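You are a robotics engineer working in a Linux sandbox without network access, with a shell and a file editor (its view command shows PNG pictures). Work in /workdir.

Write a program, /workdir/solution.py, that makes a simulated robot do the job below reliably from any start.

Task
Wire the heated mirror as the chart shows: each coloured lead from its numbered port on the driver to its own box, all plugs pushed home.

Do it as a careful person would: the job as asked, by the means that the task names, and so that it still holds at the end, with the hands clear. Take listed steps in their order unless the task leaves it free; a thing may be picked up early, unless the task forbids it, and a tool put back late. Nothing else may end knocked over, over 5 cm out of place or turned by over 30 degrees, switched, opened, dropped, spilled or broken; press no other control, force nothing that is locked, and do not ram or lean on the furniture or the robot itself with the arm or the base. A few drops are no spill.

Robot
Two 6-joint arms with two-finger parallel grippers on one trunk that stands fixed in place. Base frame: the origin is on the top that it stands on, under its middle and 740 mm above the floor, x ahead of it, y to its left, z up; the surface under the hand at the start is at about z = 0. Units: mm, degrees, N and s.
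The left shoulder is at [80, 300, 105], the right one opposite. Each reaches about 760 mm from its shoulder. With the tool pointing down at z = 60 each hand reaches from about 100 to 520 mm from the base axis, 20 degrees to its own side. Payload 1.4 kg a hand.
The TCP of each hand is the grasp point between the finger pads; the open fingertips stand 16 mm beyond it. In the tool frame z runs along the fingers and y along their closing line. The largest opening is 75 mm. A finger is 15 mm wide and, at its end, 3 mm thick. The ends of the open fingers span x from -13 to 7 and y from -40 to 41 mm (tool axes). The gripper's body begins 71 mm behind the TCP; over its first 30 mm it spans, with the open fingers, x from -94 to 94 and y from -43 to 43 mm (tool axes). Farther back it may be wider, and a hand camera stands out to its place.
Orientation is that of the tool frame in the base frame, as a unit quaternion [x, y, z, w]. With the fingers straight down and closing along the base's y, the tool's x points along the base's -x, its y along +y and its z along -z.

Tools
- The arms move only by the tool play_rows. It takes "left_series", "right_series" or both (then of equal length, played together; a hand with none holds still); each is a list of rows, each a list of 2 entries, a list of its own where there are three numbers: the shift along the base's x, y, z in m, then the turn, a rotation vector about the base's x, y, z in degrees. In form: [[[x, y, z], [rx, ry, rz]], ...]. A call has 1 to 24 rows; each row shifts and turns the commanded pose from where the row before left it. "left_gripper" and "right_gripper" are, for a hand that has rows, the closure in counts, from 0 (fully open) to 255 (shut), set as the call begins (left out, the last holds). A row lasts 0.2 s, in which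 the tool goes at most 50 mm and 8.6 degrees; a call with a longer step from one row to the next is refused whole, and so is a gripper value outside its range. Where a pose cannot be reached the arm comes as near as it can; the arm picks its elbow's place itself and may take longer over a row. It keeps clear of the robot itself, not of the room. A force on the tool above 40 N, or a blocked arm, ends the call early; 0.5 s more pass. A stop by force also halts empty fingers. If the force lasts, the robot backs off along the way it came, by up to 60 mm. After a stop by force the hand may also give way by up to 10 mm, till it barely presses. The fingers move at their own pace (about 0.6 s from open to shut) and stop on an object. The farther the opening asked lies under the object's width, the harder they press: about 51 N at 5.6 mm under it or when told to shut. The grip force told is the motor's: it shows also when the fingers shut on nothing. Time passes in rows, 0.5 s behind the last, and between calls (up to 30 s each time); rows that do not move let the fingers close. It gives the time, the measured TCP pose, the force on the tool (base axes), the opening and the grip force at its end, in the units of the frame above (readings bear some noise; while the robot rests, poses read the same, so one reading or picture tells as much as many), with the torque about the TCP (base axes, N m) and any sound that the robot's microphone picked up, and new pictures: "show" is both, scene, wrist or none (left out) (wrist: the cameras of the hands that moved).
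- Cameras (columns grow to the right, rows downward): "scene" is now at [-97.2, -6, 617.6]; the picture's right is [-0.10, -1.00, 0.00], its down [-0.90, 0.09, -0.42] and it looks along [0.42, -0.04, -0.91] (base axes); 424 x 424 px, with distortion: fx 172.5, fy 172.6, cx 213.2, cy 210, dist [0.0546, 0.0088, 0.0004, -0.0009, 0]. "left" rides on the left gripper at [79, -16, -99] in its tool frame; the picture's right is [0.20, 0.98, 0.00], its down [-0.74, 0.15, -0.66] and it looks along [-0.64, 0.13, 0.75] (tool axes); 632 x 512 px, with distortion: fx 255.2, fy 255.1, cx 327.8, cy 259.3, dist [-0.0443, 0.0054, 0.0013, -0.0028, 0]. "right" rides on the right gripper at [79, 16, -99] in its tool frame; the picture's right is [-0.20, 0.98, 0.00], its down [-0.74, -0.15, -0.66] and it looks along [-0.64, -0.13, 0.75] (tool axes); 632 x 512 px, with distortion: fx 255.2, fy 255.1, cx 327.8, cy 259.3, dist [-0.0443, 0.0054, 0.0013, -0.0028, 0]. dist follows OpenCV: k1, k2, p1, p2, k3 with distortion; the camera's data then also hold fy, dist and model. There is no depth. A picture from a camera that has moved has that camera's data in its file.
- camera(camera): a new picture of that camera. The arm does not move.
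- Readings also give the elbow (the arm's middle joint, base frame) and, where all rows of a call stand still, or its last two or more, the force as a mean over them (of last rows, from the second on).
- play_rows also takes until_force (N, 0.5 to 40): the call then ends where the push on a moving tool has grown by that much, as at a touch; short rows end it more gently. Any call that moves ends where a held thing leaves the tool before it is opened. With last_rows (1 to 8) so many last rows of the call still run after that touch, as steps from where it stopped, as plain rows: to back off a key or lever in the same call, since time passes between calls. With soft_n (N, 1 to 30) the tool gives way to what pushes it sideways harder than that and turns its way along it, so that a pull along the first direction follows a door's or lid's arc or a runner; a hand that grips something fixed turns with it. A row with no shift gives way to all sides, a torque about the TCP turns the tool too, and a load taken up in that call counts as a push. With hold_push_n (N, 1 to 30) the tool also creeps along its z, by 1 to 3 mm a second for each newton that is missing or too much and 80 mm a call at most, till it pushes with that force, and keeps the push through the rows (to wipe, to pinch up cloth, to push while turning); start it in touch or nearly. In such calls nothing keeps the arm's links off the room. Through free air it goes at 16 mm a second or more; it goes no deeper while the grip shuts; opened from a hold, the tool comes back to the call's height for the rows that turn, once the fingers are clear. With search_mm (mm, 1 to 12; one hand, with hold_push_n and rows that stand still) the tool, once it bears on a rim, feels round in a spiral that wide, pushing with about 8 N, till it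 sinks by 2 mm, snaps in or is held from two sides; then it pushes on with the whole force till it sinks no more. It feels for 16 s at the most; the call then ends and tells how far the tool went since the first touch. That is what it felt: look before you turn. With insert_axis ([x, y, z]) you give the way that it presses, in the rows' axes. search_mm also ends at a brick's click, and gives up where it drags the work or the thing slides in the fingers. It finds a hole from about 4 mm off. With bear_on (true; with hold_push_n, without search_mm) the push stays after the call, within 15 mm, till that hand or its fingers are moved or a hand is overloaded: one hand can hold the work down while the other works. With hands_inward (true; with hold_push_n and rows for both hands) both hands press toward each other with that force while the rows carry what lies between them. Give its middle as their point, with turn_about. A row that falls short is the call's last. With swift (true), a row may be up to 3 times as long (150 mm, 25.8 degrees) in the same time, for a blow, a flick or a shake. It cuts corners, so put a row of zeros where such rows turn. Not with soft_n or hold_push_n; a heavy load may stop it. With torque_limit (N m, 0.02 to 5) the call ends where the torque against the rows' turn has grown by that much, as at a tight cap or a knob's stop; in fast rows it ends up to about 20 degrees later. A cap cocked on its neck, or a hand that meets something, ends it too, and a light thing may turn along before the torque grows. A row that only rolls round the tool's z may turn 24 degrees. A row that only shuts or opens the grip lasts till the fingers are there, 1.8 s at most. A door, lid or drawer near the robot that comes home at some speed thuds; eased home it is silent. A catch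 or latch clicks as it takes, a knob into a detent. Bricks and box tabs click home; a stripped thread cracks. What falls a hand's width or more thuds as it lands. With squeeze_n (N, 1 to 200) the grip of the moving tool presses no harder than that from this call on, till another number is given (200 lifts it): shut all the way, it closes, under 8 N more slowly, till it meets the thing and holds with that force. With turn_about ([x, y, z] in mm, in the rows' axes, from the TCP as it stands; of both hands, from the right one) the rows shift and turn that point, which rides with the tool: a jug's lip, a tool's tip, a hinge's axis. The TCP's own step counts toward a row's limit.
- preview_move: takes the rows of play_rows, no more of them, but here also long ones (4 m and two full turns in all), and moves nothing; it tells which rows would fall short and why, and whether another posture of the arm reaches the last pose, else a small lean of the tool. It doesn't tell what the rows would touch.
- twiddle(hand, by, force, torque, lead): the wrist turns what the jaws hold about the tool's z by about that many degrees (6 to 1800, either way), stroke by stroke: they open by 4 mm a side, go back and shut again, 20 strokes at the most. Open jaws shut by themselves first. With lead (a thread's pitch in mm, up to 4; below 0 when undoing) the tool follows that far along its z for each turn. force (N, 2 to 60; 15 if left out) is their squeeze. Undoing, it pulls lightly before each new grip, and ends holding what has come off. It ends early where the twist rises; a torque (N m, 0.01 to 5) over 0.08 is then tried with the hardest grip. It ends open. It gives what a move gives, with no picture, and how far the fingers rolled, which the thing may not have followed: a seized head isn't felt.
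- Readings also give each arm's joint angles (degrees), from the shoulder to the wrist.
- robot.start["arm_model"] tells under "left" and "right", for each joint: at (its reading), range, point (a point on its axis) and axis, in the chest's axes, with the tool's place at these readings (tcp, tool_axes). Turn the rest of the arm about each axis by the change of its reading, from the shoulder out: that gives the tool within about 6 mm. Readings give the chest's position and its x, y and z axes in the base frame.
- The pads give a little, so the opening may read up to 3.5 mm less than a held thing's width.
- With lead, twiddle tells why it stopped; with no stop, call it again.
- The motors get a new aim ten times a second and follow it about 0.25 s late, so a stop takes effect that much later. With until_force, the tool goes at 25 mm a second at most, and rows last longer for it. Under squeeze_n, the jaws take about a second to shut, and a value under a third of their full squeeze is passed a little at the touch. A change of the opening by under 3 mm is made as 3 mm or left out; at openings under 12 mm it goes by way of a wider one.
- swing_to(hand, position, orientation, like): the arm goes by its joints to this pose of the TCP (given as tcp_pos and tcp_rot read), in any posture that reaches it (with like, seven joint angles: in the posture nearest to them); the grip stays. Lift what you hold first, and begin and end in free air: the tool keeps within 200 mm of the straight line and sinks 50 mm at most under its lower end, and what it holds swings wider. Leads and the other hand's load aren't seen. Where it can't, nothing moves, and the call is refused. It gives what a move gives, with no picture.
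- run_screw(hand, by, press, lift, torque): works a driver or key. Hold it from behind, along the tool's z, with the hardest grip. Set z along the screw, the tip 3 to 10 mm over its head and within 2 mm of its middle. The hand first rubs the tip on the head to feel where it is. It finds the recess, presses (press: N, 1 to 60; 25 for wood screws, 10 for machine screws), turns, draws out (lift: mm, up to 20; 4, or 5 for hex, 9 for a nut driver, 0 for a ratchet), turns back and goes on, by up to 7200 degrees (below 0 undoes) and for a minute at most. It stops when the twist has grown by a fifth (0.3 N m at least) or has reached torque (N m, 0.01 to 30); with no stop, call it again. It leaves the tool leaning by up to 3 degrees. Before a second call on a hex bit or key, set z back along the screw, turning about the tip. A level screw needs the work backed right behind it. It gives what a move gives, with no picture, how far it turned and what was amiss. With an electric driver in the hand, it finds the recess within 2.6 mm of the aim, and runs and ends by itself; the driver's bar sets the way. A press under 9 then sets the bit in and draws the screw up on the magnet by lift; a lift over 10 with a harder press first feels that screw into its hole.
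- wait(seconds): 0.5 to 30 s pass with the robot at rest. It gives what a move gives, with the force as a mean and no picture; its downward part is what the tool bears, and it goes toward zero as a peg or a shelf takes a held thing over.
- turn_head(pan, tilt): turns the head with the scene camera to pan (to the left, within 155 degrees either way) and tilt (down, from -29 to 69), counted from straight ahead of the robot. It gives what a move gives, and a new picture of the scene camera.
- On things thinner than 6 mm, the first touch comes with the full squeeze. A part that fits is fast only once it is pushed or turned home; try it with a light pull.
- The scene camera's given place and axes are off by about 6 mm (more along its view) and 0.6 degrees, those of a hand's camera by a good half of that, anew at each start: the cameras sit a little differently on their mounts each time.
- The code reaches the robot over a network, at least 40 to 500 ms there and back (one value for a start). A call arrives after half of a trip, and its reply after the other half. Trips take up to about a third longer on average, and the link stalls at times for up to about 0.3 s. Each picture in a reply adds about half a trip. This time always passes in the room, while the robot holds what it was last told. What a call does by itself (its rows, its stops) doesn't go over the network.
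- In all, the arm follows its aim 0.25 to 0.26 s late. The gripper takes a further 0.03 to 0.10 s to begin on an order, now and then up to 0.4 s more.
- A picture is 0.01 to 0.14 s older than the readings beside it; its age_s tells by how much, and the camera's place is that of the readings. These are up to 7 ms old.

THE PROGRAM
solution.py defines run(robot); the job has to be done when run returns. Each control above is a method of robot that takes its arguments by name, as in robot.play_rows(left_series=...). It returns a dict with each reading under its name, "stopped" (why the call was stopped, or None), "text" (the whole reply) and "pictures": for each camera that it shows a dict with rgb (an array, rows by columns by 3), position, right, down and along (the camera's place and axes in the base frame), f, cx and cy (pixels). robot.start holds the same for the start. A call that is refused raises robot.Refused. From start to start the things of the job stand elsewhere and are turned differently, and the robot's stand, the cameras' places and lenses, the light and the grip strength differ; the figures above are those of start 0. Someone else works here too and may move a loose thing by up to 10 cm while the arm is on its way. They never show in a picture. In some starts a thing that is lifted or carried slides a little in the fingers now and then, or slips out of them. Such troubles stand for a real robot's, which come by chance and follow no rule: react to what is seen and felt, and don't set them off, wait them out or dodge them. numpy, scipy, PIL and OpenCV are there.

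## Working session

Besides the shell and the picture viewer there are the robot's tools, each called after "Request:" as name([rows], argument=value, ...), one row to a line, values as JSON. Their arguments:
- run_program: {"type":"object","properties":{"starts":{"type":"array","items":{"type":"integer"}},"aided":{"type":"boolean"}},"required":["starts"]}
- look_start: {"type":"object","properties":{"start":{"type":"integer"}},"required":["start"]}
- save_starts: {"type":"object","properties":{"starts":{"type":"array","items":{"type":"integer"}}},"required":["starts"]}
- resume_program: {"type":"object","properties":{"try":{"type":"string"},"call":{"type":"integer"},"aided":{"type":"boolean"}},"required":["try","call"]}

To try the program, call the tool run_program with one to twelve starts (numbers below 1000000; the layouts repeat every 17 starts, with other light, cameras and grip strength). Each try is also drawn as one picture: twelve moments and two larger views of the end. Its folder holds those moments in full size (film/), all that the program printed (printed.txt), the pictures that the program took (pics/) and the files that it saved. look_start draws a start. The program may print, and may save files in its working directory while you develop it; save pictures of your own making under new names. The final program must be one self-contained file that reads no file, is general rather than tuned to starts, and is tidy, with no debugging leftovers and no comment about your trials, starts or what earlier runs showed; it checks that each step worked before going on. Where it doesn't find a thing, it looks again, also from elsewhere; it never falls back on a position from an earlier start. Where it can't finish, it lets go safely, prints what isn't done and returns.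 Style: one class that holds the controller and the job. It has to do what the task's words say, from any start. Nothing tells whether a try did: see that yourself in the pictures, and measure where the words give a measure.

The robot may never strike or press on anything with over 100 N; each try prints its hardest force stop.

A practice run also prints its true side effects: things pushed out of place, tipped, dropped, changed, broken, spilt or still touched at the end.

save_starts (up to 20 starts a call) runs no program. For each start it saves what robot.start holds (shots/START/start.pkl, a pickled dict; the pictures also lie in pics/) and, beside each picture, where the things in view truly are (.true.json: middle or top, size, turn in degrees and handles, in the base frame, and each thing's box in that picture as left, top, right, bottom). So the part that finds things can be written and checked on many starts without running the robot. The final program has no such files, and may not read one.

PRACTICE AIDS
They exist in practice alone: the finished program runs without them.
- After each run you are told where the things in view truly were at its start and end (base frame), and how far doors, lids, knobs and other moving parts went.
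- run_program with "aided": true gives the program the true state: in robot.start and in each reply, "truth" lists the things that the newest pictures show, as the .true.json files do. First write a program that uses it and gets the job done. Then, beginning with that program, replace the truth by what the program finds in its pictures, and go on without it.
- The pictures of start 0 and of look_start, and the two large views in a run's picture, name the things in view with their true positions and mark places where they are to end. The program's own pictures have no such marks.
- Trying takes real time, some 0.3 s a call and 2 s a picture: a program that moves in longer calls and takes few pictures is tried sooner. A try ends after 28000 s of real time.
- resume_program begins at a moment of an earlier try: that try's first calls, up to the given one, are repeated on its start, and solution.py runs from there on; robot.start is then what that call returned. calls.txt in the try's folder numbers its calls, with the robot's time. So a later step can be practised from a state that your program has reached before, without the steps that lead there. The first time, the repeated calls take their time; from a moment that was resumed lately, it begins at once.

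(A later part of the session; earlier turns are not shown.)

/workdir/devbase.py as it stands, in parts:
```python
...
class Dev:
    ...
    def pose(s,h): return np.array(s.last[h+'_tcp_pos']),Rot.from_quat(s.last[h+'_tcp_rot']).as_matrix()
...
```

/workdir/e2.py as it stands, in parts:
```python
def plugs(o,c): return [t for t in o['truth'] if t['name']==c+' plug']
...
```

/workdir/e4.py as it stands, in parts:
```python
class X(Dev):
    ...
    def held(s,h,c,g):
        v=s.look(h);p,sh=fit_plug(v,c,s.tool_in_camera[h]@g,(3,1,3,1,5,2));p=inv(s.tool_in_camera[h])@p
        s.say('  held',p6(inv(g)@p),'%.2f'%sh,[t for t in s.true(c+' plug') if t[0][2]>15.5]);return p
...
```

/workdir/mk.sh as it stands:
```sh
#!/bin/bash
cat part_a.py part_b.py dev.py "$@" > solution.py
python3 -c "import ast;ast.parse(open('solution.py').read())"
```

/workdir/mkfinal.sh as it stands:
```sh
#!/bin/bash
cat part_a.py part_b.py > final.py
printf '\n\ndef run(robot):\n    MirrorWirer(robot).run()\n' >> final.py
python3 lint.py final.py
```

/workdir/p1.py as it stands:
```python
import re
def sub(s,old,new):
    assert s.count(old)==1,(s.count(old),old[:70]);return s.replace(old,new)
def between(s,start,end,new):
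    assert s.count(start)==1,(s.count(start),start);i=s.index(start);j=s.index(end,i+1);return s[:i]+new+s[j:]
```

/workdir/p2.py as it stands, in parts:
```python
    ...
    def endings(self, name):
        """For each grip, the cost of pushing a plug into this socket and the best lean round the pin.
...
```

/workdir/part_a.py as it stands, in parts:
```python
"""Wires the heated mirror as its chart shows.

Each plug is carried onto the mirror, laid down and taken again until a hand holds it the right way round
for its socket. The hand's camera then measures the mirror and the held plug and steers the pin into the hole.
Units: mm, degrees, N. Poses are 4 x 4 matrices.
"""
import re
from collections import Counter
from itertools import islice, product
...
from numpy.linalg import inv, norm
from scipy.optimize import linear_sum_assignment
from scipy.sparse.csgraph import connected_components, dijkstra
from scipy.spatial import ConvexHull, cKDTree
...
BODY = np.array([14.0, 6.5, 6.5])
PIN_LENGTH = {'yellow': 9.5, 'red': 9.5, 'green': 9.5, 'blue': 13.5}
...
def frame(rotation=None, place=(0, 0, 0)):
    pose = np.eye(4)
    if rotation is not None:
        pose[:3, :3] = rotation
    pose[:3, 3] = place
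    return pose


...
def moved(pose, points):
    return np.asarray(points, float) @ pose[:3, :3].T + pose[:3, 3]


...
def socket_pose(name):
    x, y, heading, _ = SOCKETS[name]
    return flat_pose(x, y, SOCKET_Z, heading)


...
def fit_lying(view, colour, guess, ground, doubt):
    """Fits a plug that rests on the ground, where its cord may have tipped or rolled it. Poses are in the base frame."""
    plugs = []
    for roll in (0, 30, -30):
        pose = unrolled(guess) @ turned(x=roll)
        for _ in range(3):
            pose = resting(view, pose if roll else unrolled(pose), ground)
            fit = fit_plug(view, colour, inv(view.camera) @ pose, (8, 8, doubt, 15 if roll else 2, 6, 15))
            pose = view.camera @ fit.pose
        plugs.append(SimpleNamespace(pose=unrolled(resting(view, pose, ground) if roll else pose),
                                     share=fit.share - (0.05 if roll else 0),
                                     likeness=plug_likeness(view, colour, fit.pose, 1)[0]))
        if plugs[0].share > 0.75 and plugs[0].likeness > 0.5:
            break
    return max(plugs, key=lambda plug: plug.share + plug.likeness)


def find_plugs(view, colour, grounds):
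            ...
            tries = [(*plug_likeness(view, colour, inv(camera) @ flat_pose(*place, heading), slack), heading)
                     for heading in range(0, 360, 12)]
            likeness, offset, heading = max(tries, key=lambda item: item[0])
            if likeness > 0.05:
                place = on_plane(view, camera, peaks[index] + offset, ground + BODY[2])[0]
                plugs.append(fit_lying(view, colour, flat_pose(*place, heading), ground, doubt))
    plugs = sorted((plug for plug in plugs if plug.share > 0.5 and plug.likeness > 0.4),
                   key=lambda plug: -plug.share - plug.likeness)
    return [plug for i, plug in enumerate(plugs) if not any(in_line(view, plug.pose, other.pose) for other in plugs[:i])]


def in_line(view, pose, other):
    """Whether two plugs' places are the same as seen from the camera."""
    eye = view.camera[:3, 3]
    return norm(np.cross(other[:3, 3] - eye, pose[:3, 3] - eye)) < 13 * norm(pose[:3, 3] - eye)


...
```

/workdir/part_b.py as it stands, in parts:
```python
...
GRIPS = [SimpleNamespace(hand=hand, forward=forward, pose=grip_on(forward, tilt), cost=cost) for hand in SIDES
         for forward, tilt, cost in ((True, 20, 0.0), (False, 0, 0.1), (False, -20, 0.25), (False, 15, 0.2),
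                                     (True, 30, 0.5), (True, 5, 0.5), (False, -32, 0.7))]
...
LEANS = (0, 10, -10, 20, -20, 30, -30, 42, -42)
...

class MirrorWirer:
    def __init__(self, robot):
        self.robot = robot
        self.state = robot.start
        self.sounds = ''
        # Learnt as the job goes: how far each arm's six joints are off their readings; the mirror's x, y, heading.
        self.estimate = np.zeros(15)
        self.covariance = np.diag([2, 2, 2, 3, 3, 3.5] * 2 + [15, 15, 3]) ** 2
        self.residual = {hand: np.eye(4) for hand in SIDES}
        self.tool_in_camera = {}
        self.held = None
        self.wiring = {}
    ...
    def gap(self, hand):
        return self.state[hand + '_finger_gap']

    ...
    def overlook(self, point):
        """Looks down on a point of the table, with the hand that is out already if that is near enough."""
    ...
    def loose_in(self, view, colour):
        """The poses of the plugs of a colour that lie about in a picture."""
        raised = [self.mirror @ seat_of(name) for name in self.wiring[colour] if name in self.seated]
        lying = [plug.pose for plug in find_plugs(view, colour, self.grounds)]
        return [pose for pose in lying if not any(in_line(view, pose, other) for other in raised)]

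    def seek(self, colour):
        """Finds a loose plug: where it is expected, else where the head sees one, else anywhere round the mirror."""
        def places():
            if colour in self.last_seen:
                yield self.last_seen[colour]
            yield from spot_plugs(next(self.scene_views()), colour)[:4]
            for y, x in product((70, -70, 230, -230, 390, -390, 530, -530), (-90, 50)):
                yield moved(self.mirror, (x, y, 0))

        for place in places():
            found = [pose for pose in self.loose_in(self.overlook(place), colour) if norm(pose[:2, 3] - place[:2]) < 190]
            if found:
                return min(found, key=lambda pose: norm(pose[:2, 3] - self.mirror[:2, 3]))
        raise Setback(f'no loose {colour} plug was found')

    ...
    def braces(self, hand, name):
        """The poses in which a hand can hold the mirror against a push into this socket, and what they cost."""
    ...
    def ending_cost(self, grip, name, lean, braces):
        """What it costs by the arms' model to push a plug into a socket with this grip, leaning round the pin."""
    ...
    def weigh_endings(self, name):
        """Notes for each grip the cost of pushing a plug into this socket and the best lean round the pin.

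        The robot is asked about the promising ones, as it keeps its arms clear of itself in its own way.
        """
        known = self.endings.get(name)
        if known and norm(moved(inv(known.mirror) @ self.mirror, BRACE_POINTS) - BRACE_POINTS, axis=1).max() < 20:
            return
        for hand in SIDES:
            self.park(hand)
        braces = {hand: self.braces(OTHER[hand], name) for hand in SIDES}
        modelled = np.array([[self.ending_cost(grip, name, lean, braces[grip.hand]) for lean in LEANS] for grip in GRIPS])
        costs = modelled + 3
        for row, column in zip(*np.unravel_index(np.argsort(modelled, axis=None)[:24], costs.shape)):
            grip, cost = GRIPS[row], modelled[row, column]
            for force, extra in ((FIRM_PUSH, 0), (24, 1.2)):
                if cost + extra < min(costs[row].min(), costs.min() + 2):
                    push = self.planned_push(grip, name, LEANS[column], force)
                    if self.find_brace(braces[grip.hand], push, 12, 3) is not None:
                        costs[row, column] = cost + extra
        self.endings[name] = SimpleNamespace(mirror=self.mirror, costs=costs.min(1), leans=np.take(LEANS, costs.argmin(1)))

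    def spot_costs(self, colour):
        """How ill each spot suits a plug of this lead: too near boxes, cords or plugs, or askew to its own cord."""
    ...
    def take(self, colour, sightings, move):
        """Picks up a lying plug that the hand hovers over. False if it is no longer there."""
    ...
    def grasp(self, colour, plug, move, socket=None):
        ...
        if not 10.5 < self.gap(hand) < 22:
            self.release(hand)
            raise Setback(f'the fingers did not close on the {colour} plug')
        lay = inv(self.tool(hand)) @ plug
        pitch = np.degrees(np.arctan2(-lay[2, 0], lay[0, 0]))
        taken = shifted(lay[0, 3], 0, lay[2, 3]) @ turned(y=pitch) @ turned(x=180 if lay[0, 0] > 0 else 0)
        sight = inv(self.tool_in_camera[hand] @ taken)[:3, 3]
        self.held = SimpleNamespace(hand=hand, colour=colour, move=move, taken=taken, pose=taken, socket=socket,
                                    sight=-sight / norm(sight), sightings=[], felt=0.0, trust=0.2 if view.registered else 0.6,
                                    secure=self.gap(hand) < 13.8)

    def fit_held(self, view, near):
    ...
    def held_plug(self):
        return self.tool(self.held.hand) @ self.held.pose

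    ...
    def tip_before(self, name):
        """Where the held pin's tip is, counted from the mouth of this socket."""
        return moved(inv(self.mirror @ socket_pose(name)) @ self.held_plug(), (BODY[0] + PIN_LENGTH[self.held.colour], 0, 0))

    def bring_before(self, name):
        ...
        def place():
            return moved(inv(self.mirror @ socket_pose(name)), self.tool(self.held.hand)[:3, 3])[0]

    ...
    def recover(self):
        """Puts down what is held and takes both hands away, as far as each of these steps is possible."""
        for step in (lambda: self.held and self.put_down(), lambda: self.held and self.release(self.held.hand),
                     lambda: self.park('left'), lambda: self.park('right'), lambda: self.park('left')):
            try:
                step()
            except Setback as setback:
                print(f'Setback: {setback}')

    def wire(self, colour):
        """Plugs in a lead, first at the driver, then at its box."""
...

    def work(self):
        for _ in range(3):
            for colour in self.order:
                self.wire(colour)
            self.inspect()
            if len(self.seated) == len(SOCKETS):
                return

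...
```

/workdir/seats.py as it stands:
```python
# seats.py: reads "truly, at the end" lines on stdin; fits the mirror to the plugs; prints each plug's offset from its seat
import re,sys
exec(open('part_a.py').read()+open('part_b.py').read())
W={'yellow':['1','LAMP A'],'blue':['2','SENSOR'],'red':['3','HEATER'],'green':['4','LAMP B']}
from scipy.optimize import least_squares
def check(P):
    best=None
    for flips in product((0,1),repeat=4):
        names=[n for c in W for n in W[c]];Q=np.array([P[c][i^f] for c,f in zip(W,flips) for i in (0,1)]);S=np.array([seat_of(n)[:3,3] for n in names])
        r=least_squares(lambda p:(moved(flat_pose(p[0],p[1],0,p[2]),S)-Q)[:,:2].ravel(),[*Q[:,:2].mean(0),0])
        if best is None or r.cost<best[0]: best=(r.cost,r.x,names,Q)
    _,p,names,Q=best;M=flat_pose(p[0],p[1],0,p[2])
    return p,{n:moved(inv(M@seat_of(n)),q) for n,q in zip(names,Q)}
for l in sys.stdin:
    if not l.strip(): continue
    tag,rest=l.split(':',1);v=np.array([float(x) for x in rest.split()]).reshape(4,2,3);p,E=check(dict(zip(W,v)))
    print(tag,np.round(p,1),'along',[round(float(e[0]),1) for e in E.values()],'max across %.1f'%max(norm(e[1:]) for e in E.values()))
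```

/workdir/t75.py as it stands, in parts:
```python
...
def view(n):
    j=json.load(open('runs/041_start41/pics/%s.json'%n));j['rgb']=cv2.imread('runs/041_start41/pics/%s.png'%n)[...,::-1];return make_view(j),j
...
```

```bash
cd /workdir && cat > p73.py <<'EOF'
from p1 import *
a=open('part_a.py').read()
a=sub(a,"from scipy.optimize import linear_sum_assignment\n","")
a=sub(a,'"""Fits a plug that rests on the ground, where its cord may have tipped or rolled it. Poses are in the base frame."""','"""Fits a plug that rests on the ground, maybe tipped or rolled by its cord. Poses are in the base frame."""')
a=sub(a,"""    return [plug for i, plug in enumerate(plugs) if not any(in_line(view, plug.pose, other.pose) for other in plugs[:i])]
""","""    return [plug for index, plug in enumerate(plugs)
            if not any(in_line(view, plug.pose, better.pose) for better in plugs[:index])]
""")
a=between(a,'"""Wires the heated mirror as its chart shows.','import re\n','''"""Wires the heated mirror as its chart shows.

Each plug is carried onto the mirror, and if need be laid down and taken again, until a hand holds it the right
way round for its socket. That hand's camera measures the mirror and the held plug and steers the pin into the
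hole, while the other hand holds the mirror down. At the end each plug is looked at to see that it is home.
Units: mm, degrees, N. Poses are 4 x 4 matrices.
"""
''')
open('part_a.py','w').write(a)
s=open('part_b.py').read()
s=sub(s,"""            found = [pose for pose in self.loose_in(self.overlook(place), colour) if norm(pose[:2, 3] - place[:2]) < 190]
""","""            found = self.loose_in(self.overlook(place), colour)
            found = [pose for pose in found if norm(pose[:2, 3] - place[:2]) < 190]
""")
s=sub(s,"""        modelled = np.array([[self.ending_cost(grip, name, lean, braces[grip.hand]) for lean in LEANS] for grip in GRIPS])
""","""        modelled = np.array([[self.ending_cost(grip, name, lean, braces[grip.hand]) for lean in LEANS]
                             for grip in GRIPS])
""")
s=sub(s,"""        self.endings[name] = SimpleNamespace(mirror=self.mirror, costs=costs.min(1), leans=np.take(LEANS, costs.argmin(1)))
""","""        self.endings[name] = SimpleNamespace(mirror=self.mirror, costs=costs.min(1),
                                             leans=np.take(LEANS, costs.argmin(1)))
""")
s=sub(s,"""                                    sight=-sight / norm(sight), sightings=[], felt=0.0, trust=0.2 if view.registered else 0.6,
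                                    secure=self.gap(hand) < 13.8)
""","""                                    sight=-sight / norm(sight), sightings=[], felt=0.0,
                                    trust=0.2 if view.registered else 0.6, secure=self.gap(hand) < 13.8)
""")
s=sub(s,"""        return moved(inv(self.mirror @ socket_pose(name)) @ self.held_plug(), (BODY[0] + PIN_LENGTH[self.held.colour], 0, 0))
""","""        plug = inv(self.mirror @ socket_pose(name)) @ self.held_plug()
        return moved(plug, (BODY[0] + PIN_LENGTH[self.held.colour], 0, 0))
""")
s=sub(s,"""    def work(self):
        for _ in range(3):
""","""    def work(self):
        \"\"\"Plugs in all leads and inspects them, and again while a plug is not home.\"\"\"
        for _ in range(4):
""")
s=sub(s,"""            except Setback as setback:
                print(f'Setback: {setback}')
                setbacks += 1
""","""            except (Setback, ValueError) as setback:
                print(f'Setback: {setback}')
                setbacks += 1
""")
s=sub(s,"""        except Setback as setback:
            print(f'Given up: {setback}')
""","""        except (Setback, ValueError) as setback:
            print(f'Given up: {setback}')
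""")
s=sub(s,"""class MirrorWirer:
    def __init__""","""class MirrorWirer:
    \"\"\"The controller and the job.\"\"\"

    def __init__""")
open('part_b.py','w').write(s)
EOF
python3 p73.py && ./mkfinal.sh && ./mk.sh && cp part_a.py bak43_a.py && cp part_b.py bak43_b.py && python3 -c "
for n in (69,71,74,78,83,75,76,84,73,80,77,82): print(n,n%17,end='; ')"
```

```text
unused top ['run']
unused methods ['__init__']
unused attrs set()
unused fields []
unknown self. set()
69 1; 71 3; 74 6; 78 10; 83 15; 75 7; 76 8; 84 16; 73 5; 80 12; 77 9; 82 14; 
```

Request:
run_program(starts=[69,71,74,78,83,75,76,84,73,80,77,82], aided=true)

```text
start 69: the program ran to its end; ended at 1161 s after 738 calls; force stops 0; side effects: none; picture: runs/043_start69/film.png
truly, at the start (base frame, mm): yellow lead middle [365.0, -542.0, 11.0]; yellow plug middle [247.0, -509.0, 15.0], turned -96.0 degrees; yellow plug middle [243.0, -551.0, 15.0], turned -96.0 degrees; blue lead middle [392.0, 275.0, 11.0]; blue plug middle [278.0, 326.0, 15.0], turned -104.0 degrees; blue plug middle [268.0, 286.0, 15.0], turned -104.0 degrees; red lead middle [357.0, -625.0, 11.0]; red plug middle [238.0, -593.0, 15.0], turned -96.0 degrees; red plug middle [234.0, -634.0, 15.0], turned -96.0 degrees; green lead middle [371.0, 194.0, 11.0]; green plug middle [260.0, 244.0, 15.0], turned -104.0 degrees; green plug middle [249.0, 204.0, 15.0], turned -104.0 degrees; lead board middle [353.0, 242.0, 4.0], turned -104.0 degrees; heated mirror middle [294.0, -132.0, 27.0], turned -89.0 degrees; wiring chart middle [634.0, 183.0, 133.0], turned -90.0 degrees; small red t-shirt middle [612.0, -190.0, 22.0], its own corners (two of the hem, then the upper outer ends) [[561.0, -213.0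, 3.0], [616.0, -184.0, 2.0], [644.0, -252.0, 1.0], [568.0, -75.0, 2.0]], the middle of its top edge [657.0, -155.0, 2.0], 22% lying open
truly, at the end (base frame, mm): yellow lead middle [241.0, -27.0, 35.0]; yellow plug middle [357.0, -69.0, 34.0], turned 91.0 degrees; yellow plug middle [357.0, 23.0, 34.0], turned 116.0 degrees; blue lead middle [218.0, -111.0, 25.0]; blue plug middle [211.0, -251.0, 34.0], turned 1.0 degrees; blue plug middle [360.0, -111.0, 34.0], turned 91.0 degrees; red lead middle [221.0, -149.0, 42.0]; red plug middle [358.0, -153.0, 34.0], turned 91.0 degrees; red plug middle [208.0, -19.0, 34.0], turned 1.0 degrees; green lead middle [243.0, -230.0, 30.0]; green plug middle [361.0, -286.0, 34.0], turned 90.0 degrees; green plug middle [359.0, -195.0, 34.0], turned 91.0 degrees; cable board middle [331.0, -581.0, 4.0], turned -96.0 degrees; lead board middle [353.0, 242.0, 4.0], turned -104.0 degrees
All plugs are home.

start 71: the program ran to its end; ended at 1106 s after 673 calls; force stops 0; side effects: none; picture: runs/043_start71/film.png
truly, at the start (base frame, mm): yellow lead middle [370.0, -549.0, 11.0]; yellow plug middle [247.0, -557.0, 15.0], turned -96.0 degrees; blue lead middle [380.0, 230.0, 11.0]; blue plug middle [262.0, 268.0, 15.0], turned -98.0 degrees; blue plug middle [256.0, 227.0, 15.0], turned -98.0 degrees; red lead middle [360.0, -633.0, 11.0]; red plug middle [242.0, -599.0, 15.0], turned -96.0 degrees; red plug middle [238.0, -640.0, 15.0], turned -96.0 degrees; green lead middle [368.0, 147.0, 11.0]; green plug middle [252.0, 185.0, 15.0], turned -98.0 degrees; green plug middle [246.0, 143.0, 15.0], turned -98.0 degrees; lead board middle [345.0, 193.0, 4.0], turned -98.0 degrees; heated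 mirror middle [305.0, -188.0, 27.0], turned -79.0 degrees; wiring chart middle [614.0, 146.0, 133.0], turned -87.0 degrees; small red t-shirt middle [612.0, -190.0, 22.0], its own corners (two of the hem, then the upper outer ends) [[561.0, -213.0, 3.0], [616.0, -184.0, 2.0], [644.0, -252.0, 1.0], [568.0, -75.0, 2.0]], the middle of its top edge [657.0, -155.0, 2.0], 22% lying open; cable board middle [335.0, -588.0, 4.0], turned -96.0 degrees
truly, at the end (base frame, mm): yellow lead middle [232.0, -91.0, 36.0]; yellow plug middle [356.0, -114.0, 34.0], turned 100.0 degrees; yellow plug middle [341.0, -24.0, 34.0], turned 100.0 degrees; blue lead middle [225.0, -171.0, 34.0]; blue plug middle [243.0, -319.0, 34.0], turned 10.0 degrees; blue plug middle [366.0, -156.0, 34.0], turned 101.0 degrees; red lead middle [238.0, -222.0, 28.0]; red plug middle [370.0, -197.0, 34.0], turned 101.0 degrees; red plug middle [200.0, -90.0, 34.0], turned -170.0 degrees; green lead middle [271.0, -296.0, 23.0]; green plug middle [398.0, -328.0, 34.0], turned 99.0 degrees; green plug middle [379.0, -239.0, 34.0], turned 101.0 degrees; cable board middle [335.0, -588.0, 4.0], turned -96.0 degrees; heated mirror middle [305.0, -188.0, 27.0], turned -79.0 degrees; lead board middle [345.0, 193.0, 4.0], turned -98.0 degrees
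All plugs are home.

start 74: the program ran to its end; ended at 1262 s after 826 calls; force stops 4, the hardest at 40 N; side effects: none; picture: runs/043_start74/film.png
truly, at the start (base frame, mm): yellow lead middle [338.0, -362.0, 11.0]; yellow plug middle [220.0, -329.0, 15.0], turned -96.0 degrees; yellow plug middle [216.0, -371.0, 15.0], turned -96.0 degrees; blue lead middle [324.0, 448.0, 11.0]; blue plug middle [201.0, 464.0, 15.0], turned -88.0 degrees; blue plug middle [202.0, 422.0, 15.0], turned -88.0 degrees; red lead middle [330.0, -445.0, 11.0]; red plug middle [211.0, -413.0, 15.0], turned -96.0 degrees; red plug middle [207.0, -454.0, 15.0], turned -96.0 degrees; green lead middle [328.0, 364.0, 11.0]; green plug middle [206.0, 380.0, 15.0], turned -88.0 degrees; green plug middle [208.0, 338.0, 15.0], turned -88.0 degrees; cable board middle [304.0, -401.0, 4.0], turned -96.0 degrees; lead board middle [296.0, 405.0, 4.0], turned -88.0 degrees; wiring chart middle [561.0, 399.0, 133.0], turned -88.0 degrees; folded blue t-shirt middle [568.0, -397.0, 31.0], turned 1.0 degrees
truly, at the end (base frame, mm): yellow lead middle [274.0, 68.0, 47.0]; yellow plug middle [305.0, 55.0, 34.0], turned 75.0 degrees; yellow plug middle [331.0, 144.0, 34.0], turned -105.0 degrees; blue lead middle [167.0, 62.0, 21.0]; blue plug middle [115.0, -81.0, 35.0], turned -17.0 degrees; blue plug middle [295.0, 15.0, 34.0], turned 75.0 degrees; red lead middle [149.0, 10.0, 35.0]; red plug middle [283.0, -26.0, 34.0], turned 75.0 degrees; red plug middle [175.0, 145.0, 34.0], turned -16.0 degrees; green lead middle [152.0, -108.0, 34.0]; green plug middle [250.0, -155.0, 33.0], turned 74.0 degrees; green plug middle [273.0, -67.0, 34.0], turned 76.0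 degrees; cable board middle [304.0, -401.0, 4.0], turned -96.0 degrees; lead board middle [296.0, 405.0, 4.0], turned -88.0 degrees
All plugs are home.

start 78: the program ran to its end; ended at 1380 s after 933 calls; force stops 0; side effects: none; picture: runs/043_start78/film.png
truly, at the start (base frame, mm): yellow lead middle [315.0, -308.0, 11.0]; yellow plug middle [192.0, -306.0, 15.0], turned -81.0 degrees; yellow plug middle [198.0, -347.0, 15.0], turned -81.0 degrees; blue lead middle [318.0, 442.0, 11.0]; blue plug middle [194.0, 447.0, 15.0], turned -83.0 degrees; blue plug middle [199.0, 405.0, 15.0], turned -83.0 degrees; red lead middle [328.0, -391.0, 11.0]; green lead middle [329.0, 359.0, 11.0]; green plug middle [207.0, 364.0, 15.0], turned -83.0 degrees; green plug middle [212.0, 322.0, 15.0], turned -83.0 degrees; lead board middle [294.0, 396.0, 4.0], turned -83.0 degrees; cable board middle [291.0, -354.0, 4.0], turned -81.0 degrees; folded blue t-shirt middle [568.0, -397.0, 31.0], turned 1.0 degrees; folded green t-shirt middle [565.0, -399.0, 10.0], turned -1.0 degrees; wiring chart middle [575.0, 400.0, 133.0], turned -91.0 degrees; heated mirror middle [233.0, -2.0, 27.0], turned -85.0 degrees
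truly, at the end (base frame, mm): yellow lead middle [172.0, 92.0, 20.0]; yellow plug middle [291.0, 69.0, 34.0], turned 95.0 degrees; yellow plug middle [284.0, 161.0, 34.0], turned 95.0 degrees; blue lead middle [167.0, 15.0, 45.0]; blue plug middle [159.0, -124.0, 34.0], turned 5.0 degrees; blue plug middle [297.0, 27.0, 34.0], turned 95.0 degrees; red lead middle [158.0, -33.0, 20.0]; red plug middle [299.0, -15.0, 34.0], turned 95.0 degrees; red plug middle [138.0, 109.0, 34.0], turned -176.0 degrees; green lead middle [262.0, -153.0, 38.0]; green plug middle [312.0, -148.0, 34.0], turned 120.0 degrees; green plug middle [302.0, -57.0, 34.0], turned 96.0 degrees; lead board middle [294.0, 396.0, 4.0], turned -82.0 degrees; cable board middle [291.0, -354.0, 4.0], turned -81.0 degrees
Setback: the right hand did not arrive
All plugs are home.

start 83: the program ran to its end; ended at 1281 s after 836 calls; force stops 0; side effects: none; picture: runs/043_start83/film.png
truly, at the start (base frame, mm): yellow lead middle [325.0, -349.0, 11.0]; yellow plug middle [221.0, -285.0, 15.0], turned -112.0 degrees; yellow plug middle [205.0, -324.0, 15.0], turned -112.0 degrees; blue lead middle [326.0, 508.0, 11.0]; blue plug middle [218.0, 570.0, 15.0], turned -110.0 degrees; blue plug middle [204.0, 531.0, 15.0], turned -110.0 degrees; red lead middle [294.0, -427.0, 11.0]; green lead middle [298.0, 429.0, 11.0]; green plug middle [191.0, 490.0, 15.0], turned -110.0 degrees; green plug middle [177.0, 451.0, 15.0], turned -110.0 degrees; cable board middle [282.0, -377.0, 4.0], turned -112.0 degrees; wiring chart middle [561.0, 408.0, 133.0], turned -90.0 degrees; folded blue t-shirt middle [568.0, -347.0, 31.0], turned 1.0 degrees; folded green t-shirt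 middle [565.0, -349.0, 10.0], turned -1.0 degrees; lead board middle [284.0, 479.0, 4.0], turned -110.0 degrees; heated mirror middle [281.0, 29.0, 27.0], turned -89.0 degrees
truly, at the end (base frame, mm): yellow lead middle [225.0, 138.0, 36.0]; yellow plug middle [344.0, 93.0, 34.0], turned 90.0 degrees; yellow plug middle [344.0, 185.0, 34.0], turned 91.0 degrees; blue lead middle [203.0, 57.0, 33.0]; blue plug middle [198.0, -90.0, 34.0], turned 0.0 degrees; blue plug middle [347.0, 51.0, 34.0], turned 91.0 degrees; red lead middle [275.0, 93.0, 20.0]; red plug middle [345.0, 9.0, 34.0], turned 90.0 degrees; red plug middle [194.0, 143.0, 34.0], turned 179.0 degrees; green lead middle [228.0, -80.0, 35.0]; green plug middle [349.0, -125.0, 34.0], turned 91.0 degrees; green plug middle [345.0, -34.0, 34.0], turned 91.0 degrees; lead board middle [284.0, 479.0, 4.0], turned -110.0 degrees; cable board middle [285.0, -379.0, 4.0], turned -113.0 degrees
All plugs are home.

start 75: the program ran to its end; ended at 1453 s after 1045 calls; force stops 0; side effects: none; picture: runs/043_start75/film.png
truly, at the start (base frame, mm): yellow lead middle [371.0, -537.0, 11.0]; yellow plug middle [248.0, -532.0, 15.0], turned -102.0 degrees; blue lead middle [383.0, 280.0, 11.0]; blue plug middle [260.0, 304.0, 15.0], turned -91.0 degrees; blue plug middle [259.0, 262.0, 15.0], turned -91.0 degrees; red lead middle [353.0, -619.0, 11.0]; red plug middle [239.0, -573.0, 15.0], turned -102.0 degrees; red plug middle [230.0, -614.0, 15.0], turned -102.0 degrees; green lead middle [381.0, 196.0, 11.0]; green plug middle [261.0, 219.0, 15.0], turned -91.0 degrees; green plug middle [260.0, 178.0, 15.0], turned -91.0 degrees; lead board middle [352.0, 239.0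, 4.0], turned -91.0 degrees; heated mirror middle [318.0, -148.0, 27.0], turned -102.0 degrees; wiring chart middle [627.0, 197.0, 133.0], turned -87.0 degrees; small red t-shirt middle [612.0, -190.0, 22.0], its own corners (two of the hem, then the upper outer ends) [[561.0, -213.0, 3.0], [616.0, -184.0, 2.0], [644.0, -252.0, 1.0], [568.0, -75.0, 2.0]], the middle of its top edge [657.0, -155.0, 2.0], 22% lying open; cable board middle [332.0, -572.0, 4.0], turned -102.0 degrees
truly, at the end (base frame, mm): yellow lead middle [292.0, -26.0, 36.0]; yellow plug middle [393.0, -99.0, 34.0], turned 78.0 degrees; yellow plug middle [413.0, -9.0, 34.0], turned 78.0 degrees; blue lead middle [242.0, -108.0, 27.0]; blue plug middle [211.0, -246.0, 34.0], turned -12.0 degrees; blue plug middle [386.0, -140.0, 34.0], turned 78.0 degrees; red lead middle [238.0, -159.0, 28.0]; red plug middle [375.0, -181.0, 34.0], turned 78.0 degrees; red plug middle [258.0, -17.0, 34.0], turned 169.0 degrees; green lead middle [243.0, -242.0, 35.0]; green plug middle [351.0, -313.0, 34.0], turned 78.0 degrees; green plug middle [367.0, -222.0, 34.0], turned 79.0 degrees; cable board middle [332.0, -572.0, 4.0], turned -102.0 degrees; lead board middle [352.0, 239.0, 4.0], turned -91.0 degrees
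Setback: the free hand cannot hold the mirror
Setback: the free hand cannot hold the mirror
All plugs are home.

start 76: the program ran to its end; ended at 1262 s after 811 calls; force stops 0; side effects: none; picture: runs/043_start76/film.png
truly, at the start (base frame, mm): yellow lead middle [371.0, -586.0, 11.0]; yellow plug middle [259.0, -536.0, 15.0], turned -104.0 degrees; yellow plug middle [249.0, -577.0, 15.0], turned -104.0 degrees; blue lead middle [402.0, 255.0, 11.0]; blue plug middle [277.0, 260.0, 15.0], turned -82.0 degrees; blue plug middle [283.0, 218.0, 15.0], turned -82.0 degrees; red lead middle [351.0, -667.0, 11.0]; red plug middle [239.0, -618.0, 15.0], turned -104.0 degrees; red plug middle [229.0, -659.0, 15.0], turned -104.0 degrees; green lead middle [413.0, 172.0, 11.0]; green plug middle [291.0, 177.0, 15.0], turned -82.0 degrees; green plug middle [296.0, 135.0, 15.0], turned -82.0 degrees; lead board middle [378.0, 210.0, 4.0], turned -82.0 degrees; heated mirror middle [321.0, -173.0, 27.0], turned -86.0 degrees; wiring chart middle [630.0, 195.0, 133.0], turned -90.0 degrees; small red t-shirt middle [612.0, -190.0, 22.0], its own corners (two of the hem, then the upper outer ends) [[561.0, -213.0, 3.0], [616.0, -184.0, 2.0], [644.0, -252.0, 1.0], [568.0, -75.0, 2.0]], the middle of its top edge [657.0, -155.0, 2.0], 22% lying open
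truly, at the end (base frame, mm): yellow lead middle [286.0, -57.0, 32.0]; yellow plug middle [379.0, -106.0, 34.0], turned 94.0 degrees; yellow plug middle [374.0, -14.0, 34.0], turned 106.0 degrees; blue lead middle [246.0, -157.0, 20.0]; blue plug middle [245.0, -298.0, 34.0], turned 5.0 degrees; blue plug middle [385.0, -148.0, 34.0], turned 95.0 degrees; red lead middle [249.0, -190.0, 28.0]; red plug middle [385.0, -190.0, 34.0], turned 95.0 degrees; red plug middle [227.0, -65.0, 33.0], turned -161.0 degrees; green lead middle [275.0, -274.0, 31.0]; green plug middle [398.0, -323.0, 34.0], turned 93.0 degrees; green plug middle [389.0, -231.0, 34.0], turned 95.0 degrees; cable board middle [332.0, -619.0, 4.0], turned -104.0 degrees; lead board middle [378.0, 209.0, 4.0], turned -82.0 degrees
All plugs are home.

start 84: the program ran to its end; ended at 1295 s after 847 calls; force stops 0; side effects: none; picture: runs/043_start84/film.png
truly, at the start (base frame, mm): yellow lead middle [385.0, -179.0, 11.0]; yellow plug middle [263.0, -167.0, 15.0], turned -86.0 degrees; yellow plug middle [266.0, -209.0, 15.0], turned -86.0 degrees; blue lead middle [409.0, 498.0, 11.0]; blue plug middle [287.0, 523.0, 15.0], turned -92.0 degrees; blue plug middle [285.0, 481.0, 15.0], turned -92.0 degrees; red lead middle [391.0, -263.0, 11.0]; red plug middle [269.0, -251.0, 15.0], turned -86.0 degrees; red plug middle [272.0, -293.0, 15.0], turned -86.0 degrees; green lead middle [406.0, 414.0, 11.0]; green plug middle [286.0, 439.0, 15.0], turned -92.0 degrees; green plug middle [284.0, 397.0, 15.0], turned -92.0 degrees; cable board middle [358.0, -224.0, 4.0], turned -86.0 degrees; lead board middle [377.0, 457.0, 4.0], turned -92.0 degrees; folded blue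 t-shirt middle [618.0, -297.0, 31.0], turned 1.0 degrees; folded green t-shirt middle [615.0, -299.0, 10.0], turned -1.0 degrees
truly, at the end (base frame, mm): yellow lead middle [226.0, 240.0, 37.0]; yellow plug middle [342.0, 184.0, 34.0], turned 90.0 degrees; yellow plug middle [343.0, 276.0, 34.0], turned 90.0 degrees; blue lead middle [201.0, 147.0, 21.0]; blue plug middle [194.0, 3.0, 34.0], turned 0.0 degrees; blue plug middle [344.0, 142.0, 34.0], turned 90.0 degrees; red lead middle [216.0, 144.0, 28.0]; red plug middle [342.0, 101.0, 34.0], turned 88.0 degrees; red plug middle [194.0, 236.0, 34.0], turned 1.0 degrees; green lead middle [234.0, 36.0, 21.0]; green plug middle [345.0, -34.0, 34.0], turned 90.0 degrees; green plug middle [343.0, 58.0, 34.0], turned 90.0 degrees; lead board middle [378.0, 457.0, 4.0], turned -92.0 degrees; cable board middle [358.0, -224.0, 4.0], turned -86.0 degrees
Setback: the left hand was held back, as by a cord
Setback: the left hand was held back, as by a cord
All plugs are home.

start 73: the program ran to its end; ended at 1350 s after 930 calls; force stops 0; side effects: none; picture: runs/043_start73/film.png
truly, at the start (base frame, mm): yellow lead middle [360.0, -579.0, 11.0]; yellow plug middle [238.0, -578.0, 15.0], turned -81.0 degrees; yellow plug middle [244.0, -619.0, 15.0], turned -81.0 degrees; blue lead middle [396.0, 195.0, 11.0]; blue plug middle [282.0, 245.0, 15.0], turned -104.0 degrees; blue plug middle [272.0, 204.0, 15.0], turned -104.0 degrees; red lead middle [374.0, -662.0, 11.0]; red plug middle [251.0, -661.0, 15.0], turned -81.0 degrees; red plug middle [258.0, -702.0, 15.0], turned -81.0 degrees; green lead middle [376.0, 113.0, 11.0]; green plug middle [264.0, 163.0, 15.0],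 turned -104.0 degrees; green plug middle [254.0, 122.0, 15.0], turned -104.0 degrees; heated mirror middle [300.0, -220.0, 27.0], turned -101.0 degrees; lead board middle [357.0, 161.0, 4.0], turned -104.0 degrees; small red t-shirt middle [612.0, -190.0, 22.0], its own corners (two of the hem, then the upper outer ends) [[561.0, -213.0, 3.0], [616.0, -184.0, 2.0], [644.0, -252.0, 1.0], [568.0, -75.0, 2.0]], the middle of its top edge [657.0, -155.0, 2.0], 22% lying open; wiring chart middle [630.0, 162.0, 133.0], turned -90.0 degrees
truly, at the end (base frame, mm): yellow lead middle [278.0, -111.0, 22.0]; yellow plug middle [375.0, -170.0, 34.0], turned 79.0 degrees; yellow plug middle [394.0, -81.0, 33.0], turned 79.0 degrees; blue lead middle [224.0, -179.0, 35.0]; blue plug middle [195.0, -320.0, 34.0], turned -11.0 degrees; blue plug middle [370.0, -212.0, 34.0], turned 79.0 degrees; red lead middle [225.0, -221.0, 37.0]; red plug middle [359.0, -253.0, 34.0], turned 79.0 degrees; red plug middle [239.0, -91.0, 35.0], turned -11.0 degrees; green lead middle [231.0, -304.0, 32.0]; green plug middle [336.0, -385.0, 33.0], turned 78.0 degrees; green plug middle [351.0, -295.0, 34.0], turned 80.0 degrees; cable board middle [337.0, -626.0, 4.0], turned -81.0 degrees; heated mirror middle [301.0, -221.0, 27.0], turned -101.0 degrees
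All plugs are home.

start 80: the program ran to its end; ended at 1052 s after 727 calls; force stops 0; side effects: none; picture: runs/043_start80/film.png
truly, at the start (base frame, mm): yellow lead middle [366.0, -359.0, 11.0]; yellow plug middle [258.0, -301.0, 15.0], turned -108.0 degrees; yellow plug middle [245.0, -341.0, 15.0], turned -108.0 degrees; blue lead middle [386.0, 442.0, 11.0]; blue plug middle [275.0, 499.0, 15.0], turned -107.0 degrees; blue plug middle [262.0, 459.0, 15.0], turned -107.0 degrees; red lead middle [340.0, -439.0, 11.0]; red plug middle [232.0, -381.0, 15.0], turned -108.0 degrees; green lead middle [361.0, 362.0, 11.0]; green plug middle [252.0, 418.0, 15.0], turned -107.0 degrees; green plug middle [239.0, 378.0, 15.0], turned -107.0 degrees; lead board middle [344.0, 411.0, 4.0], turned -107.0 degrees; cable board middle [325.0, -390.0, 4.0], turned -108.0 degrees; folded blue t-shirt middle [618.0, -397.0, 31.0], turned 1.0 degrees; folded green t-shirt middle [615.0, -399.0, 10.0], turned -1.0 degrees; heated mirror middle [290.0, 9.0, 27.0], turned -83.0 degrees
truly, at the end (base frame, mm): yellow lead middle [227.0, 106.0, 35.0]; yellow plug middle [346.0, 80.0, 34.0], turned 97.0 degrees; yellow plug middle [337.0, 171.0, 34.0], turned 97.0 degrees; blue lead middle [210.0, 29.0, 33.0]; blue plug middle [220.0, -117.0, 34.0], turned 6.0 degrees; blue plug middle [353.0, 38.0, 34.0], turned 97.0 degrees; red lead middle [211.0, -28.0, 26.0]; red plug middle [356.0, -4.0, 34.0], turned 97.0 degrees; red plug middle [192.0, 114.0, 34.0], turned -174.0 degrees; green lead middle [249.0, -102.0, 32.0]; green plug middle [373.0, -137.0, 34.0], turned 96.0 degrees; green plug middle [360.0, -46.0, 34.0], turned 97.0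 degrees; lead board middle [344.0, 411.0, 4.0], turned -107.0 degrees; cable board middle [325.0, -390.0, 4.0], turned -108.0 degrees
All plugs are home.

start 77: the program ran to its end; ended at 1475 s after 794 calls; force stops 0; side effects: none; picture: runs/043_start77/film.png
truly, at the start (base frame, mm): yellow lead middle [372.0, -124.0, 11.0]; yellow plug middle [249.0, -123.0, 15.0], turned -80.0 degrees; yellow plug middle [256.0, -165.0, 15.0], turned -80.0 degrees; blue lead middle [346.0, 632.0, 11.0]; blue plug middle [226.0, 597.0, 15.0], turned -64.0 degrees; blue plug middle [244.0, 559.0, 15.0], turned -64.0 degrees; red lead middle [386.0, -206.0, 11.0]; red plug middle [263.0, -206.0, 15.0], turned -80.0 degrees; red plug middle [270.0, -247.0, 15.0], turned -80.0 degrees; green lead middle [383.0, 556.0, 11.0]; green plug middle [265.0, 522.0, 15.0], turned -64.0 degrees; green plug middle [283.0, 485.0, 15.0], turned -64.0 degrees; heated mirror middle [303.0, 167.0, 27.0], turned -87.0 degrees; cable board middle [349.0, -170.0, 4.0], turned -80.0 degrees; folded blue t-shirt middle [618.0, -247.0, 31.0], turned 1.0 degrees; folded green t-shirt middle [615.0, -249.0, 10.0], turned -1.0 degrees
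truly, at the end (base frame, mm): yellow lead middle [244.0, 269.0, 37.0]; yellow plug middle [364.0, 233.0, 34.0], turned 92.0 degrees; yellow plug middle [361.0, 325.0, 34.0], turned 93.0 degrees; blue lead middle [226.0, 183.0, 32.0]; blue plug middle [224.0, 46.0, 34.0], turned -177.0 degrees; blue plug middle [368.0, 191.0, 34.0], turned 93.0 degrees; red lead middle [230.0, 136.0, 37.0]; red plug middle [368.0, 150.0, 34.0], turned 92.0 degrees; red plug middle [213.0, 279.0, 34.0], turned -177.0 degrees; green lead middle [264.0, 26.0, 23.0]; green plug middle [375.0, 15.0, 34.0], turned -87.0 degrees; green plug middle [369.0, 107.0, 34.0], turned 94.0 degrees; lead board middle [339.0, 581.0, 4.0], turned -64.0 degrees; heated mirror middle [303.0, 167.0, 27.0], turned -87.0 degrees
Setback: no hand can take the red plug or its cord
Setback: no hand can take the red plug or its cord
Setback: no hand can take the red plug or its cord
Setback: no hand can take the red plug or its cord
Setback: no hand can take the red plug or its cord
All plugs are home.

start 82: the program ran to its end; ended at 1400 s after 842 calls; force stops 0; side effects: none; picture: runs/043_start82/film.png
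truly, at the start (base frame, mm): yellow lead middle [355.0, -545.0, 11.0]; yellow plug middle [235.0, -571.0, 15.0], turned -68.0 degrees; yellow plug middle [251.0, -609.0, 15.0], turned -68.0 degrees; blue lead middle [399.0, 247.0, 11.0]; blue plug middle [276.0, 266.0, 15.0], turned -89.0 degrees; blue plug middle [277.0, 224.0, 15.0], turned -89.0 degrees; red lead middle [386.0, -623.0, 11.0]; red plug middle [266.0, -648.0, 15.0], turned -68.0 degrees; red plug middle [282.0, -687.0, 15.0], turned -68.0 degrees; green lead middle [401.0, 163.0, 11.0]; green plug middle [280.0, 182.0, 15.0], turned -89.0 degrees; green plug middle [281.0, 140.0, 15.0], turned -89.0 degrees; lead board middle [370.0, 205.0, 4.0], turned -89.0 degrees; heated mirror middle [317.0, -199.0, 27.0], turned -87.0 degrees; small red t-shirt middle [612.0, -190.0, 22.0], its own corners (two of the hem, then the upper outer ends) [[561.0, -213.0, 3.0], [616.0, -184.0, 2.0], [644.0, -252.0, 1.0], [568.0, -75.0, 2.0]], the middle of its top edge [657.0, -155.0, 2.0], 22% lying open; wiring chart middle [631.0, 155.0, 133.0], turned -89.0 degrees
truly, at the end (base frame, mm): yellow lead middle [284.0, -82.0, 32.0]; yellow plug middle [377.0, -132.0, 34.0], turned 93.0 degrees; yellow plug middle [373.0, -41.0, 34.0], turned 104.0 degrees; blue lead middle [241.0, -181.0, 20.0]; blue plug middle [239.0, -322.0, 34.0], turned 4.0 degrees; blue plug middle [382.0, -175.0, 34.0], turned 94.0 degrees; red lead middle [245.0, -221.0, 37.0]; red plug middle [382.0, -217.0, 34.0], turned 93.0 degrees; red plug middle [226.0, -90.0, 34.0], turned 3.0 degrees; green lead middle [269.0, -299.0, 31.0]; green plug middle [392.0, -350.0, 34.0], turned 92.0 degrees; green plug middle [384.0, -259.0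, 34.0], turned 94.0 degrees; cable board middle [343.0, -595.0, 4.0], turned -68.0 degrees; lead board middle [370.0, 205.0, 4.0], turned -89.0 degrees; heated mirror middle [317.0, -199.0, 27.0], turned -87.0 degrees
Setback: something keeps the fingers from the green plug
Setback: something keeps the fingers from the green plug
Setback: the right arm cannot reach its goal
All plugs are home.
```

```bash
cd /workdir; python3 seats.py <<'EOF'
69: 357 -69 34 357 23 34 211 -251 34 360 -111 34 358 -153 34 208 -19 34 361 -286 34 359 -195 34
71: 356 -114 34 341 -24 34 243 -319 34 366 -156 34 370 -197 34 200 -90 34 398 -328 34 379 -239 34
74: 305 55 34 331 144 34 115 -81 35 295 15 34 283 -26 34 175 145 34 250 -155 33 273 -67 34
78: 291 69 34 284 161 34 159 -124 34 297 27 34 299 -15 34 138 109 34 312 -148 34 302 -57 34
83: 344 93 34 344 185 34 198 -90 34 347 51 34 345 9 34 194 143 34 349 -125 34 345 -34 34
75: 393 -99 34 413 -9 34 211 -246 34 386 -140 34 375 -181 34 258 -17 34 351 -313 34 367 -222 34
76: 379 -106 34 374 -14 34 245 -298 34 385 -148 34 385 -190 34 227 -65 33 398 -323 34 389 -231 34
84: 342 184 34 343 276 34 194 3 34 344 142 34 342 101 34 194 236 34 345 -34 34 343 58 34
73: 375 -170 34 394 -81 33 195 -320 34 370 -212 34 359 -253 34 239 -91 35 336 -385 33 351 -295 34
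80: 346 80 34 337 171 34 220 -117 34 353 38 34 356 -4 34 192 114 34 373 -137 34 360 -46 34
77: 364 233 34 361 325 34 224 46 34 368 191 34 368 150 34 213 279 34 375 15 34 369 107 34
82: 377 -132 34 373 -41 34 239 -322 34 382 -175 34 382 -217 34 226 -90 34 392 -350 34 384 -259 34
EOF
python3 ev.py 043 2>&1 | cut -c1-200 | tail -90
```

```text
69 [ 294.5 -133.     0.9] along [0.0, -0.8, 2.4, 1.5, -0.3, 0.1, 0.1, -1.5] max across 1.4
71 [ 305.2 -188.3   10.6] along [0.2, -0.1, 2.3, 1.7, -1.4, 0.9, -0.3, -0.2] max across 1.2
74 [227.4  10.7 -14.9] along [0.1, 0.1, 0.8, 2.3, -0.3, 1.1, 0.6, -1.2] max across 2.0
78 [233.4   0.3   5.2] along [0.0, -0.9, 2.2, 1.9, 0.4, 1.6, -0.4, -0.8] max across 1.1
83 [281.3  28.5   1. ] along [0.3, -0.4, 2.5, 1.9, -0.2, 0.7, -0.9, -0.7] max across 1.2
75 [ 317.9 -148.   -11.5] along [0.3, -0.3, 1.7, 2.2, -0.9, 1.2, -0.6, -0.3] max across 1.1
76 [ 320.9 -174.     4.5] along [-0.2, -0.1, 2.5, 2.4, -0.9, 0.9, -0.1, -0.7] max across 1.3
84 [279.  120.6   0.3] along [-0.1, -0.7, 1.7, 1.9, -0.6, 0.7, 0.2, -0.6] max across 1.4
73 [ 300.9 -220.8  -10.8] along [-0.2, -0.4, 2.7, 2.0, -0.4, 0.8, -0.5, -0.6] max across 2.0
80 [290.4   9.2   6.8] along [0.1, -0.2, 2.1, 1.7, 0.1, 0.5, -0.9, -1.0] max across 1.2
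77 [303.4 167.    2.7] along [0.2, -0.7, 2.2, 2.0, 0.3, 0.9, -0.7, -1.2] max across 1.4
82 [ 317.5 -199.9    3.5] along [0.1, -0.5, 2.4, 1.8, -0.2, 0.1, -0.8, -0.6] max across 1.5
Traceback (most recent call last):
  File "/workdir/ev.py", line 16, in <module>
    for l in open('runs/%s/trace.txt'%sys.argv[1]):
             ~~~~^^^^^^^^^^^^^^^^^^^^^^^^^^^^^^^^^
FileNotFoundError: [Errno 2] No such file or directory: 'runs/043/trace.txt'
```

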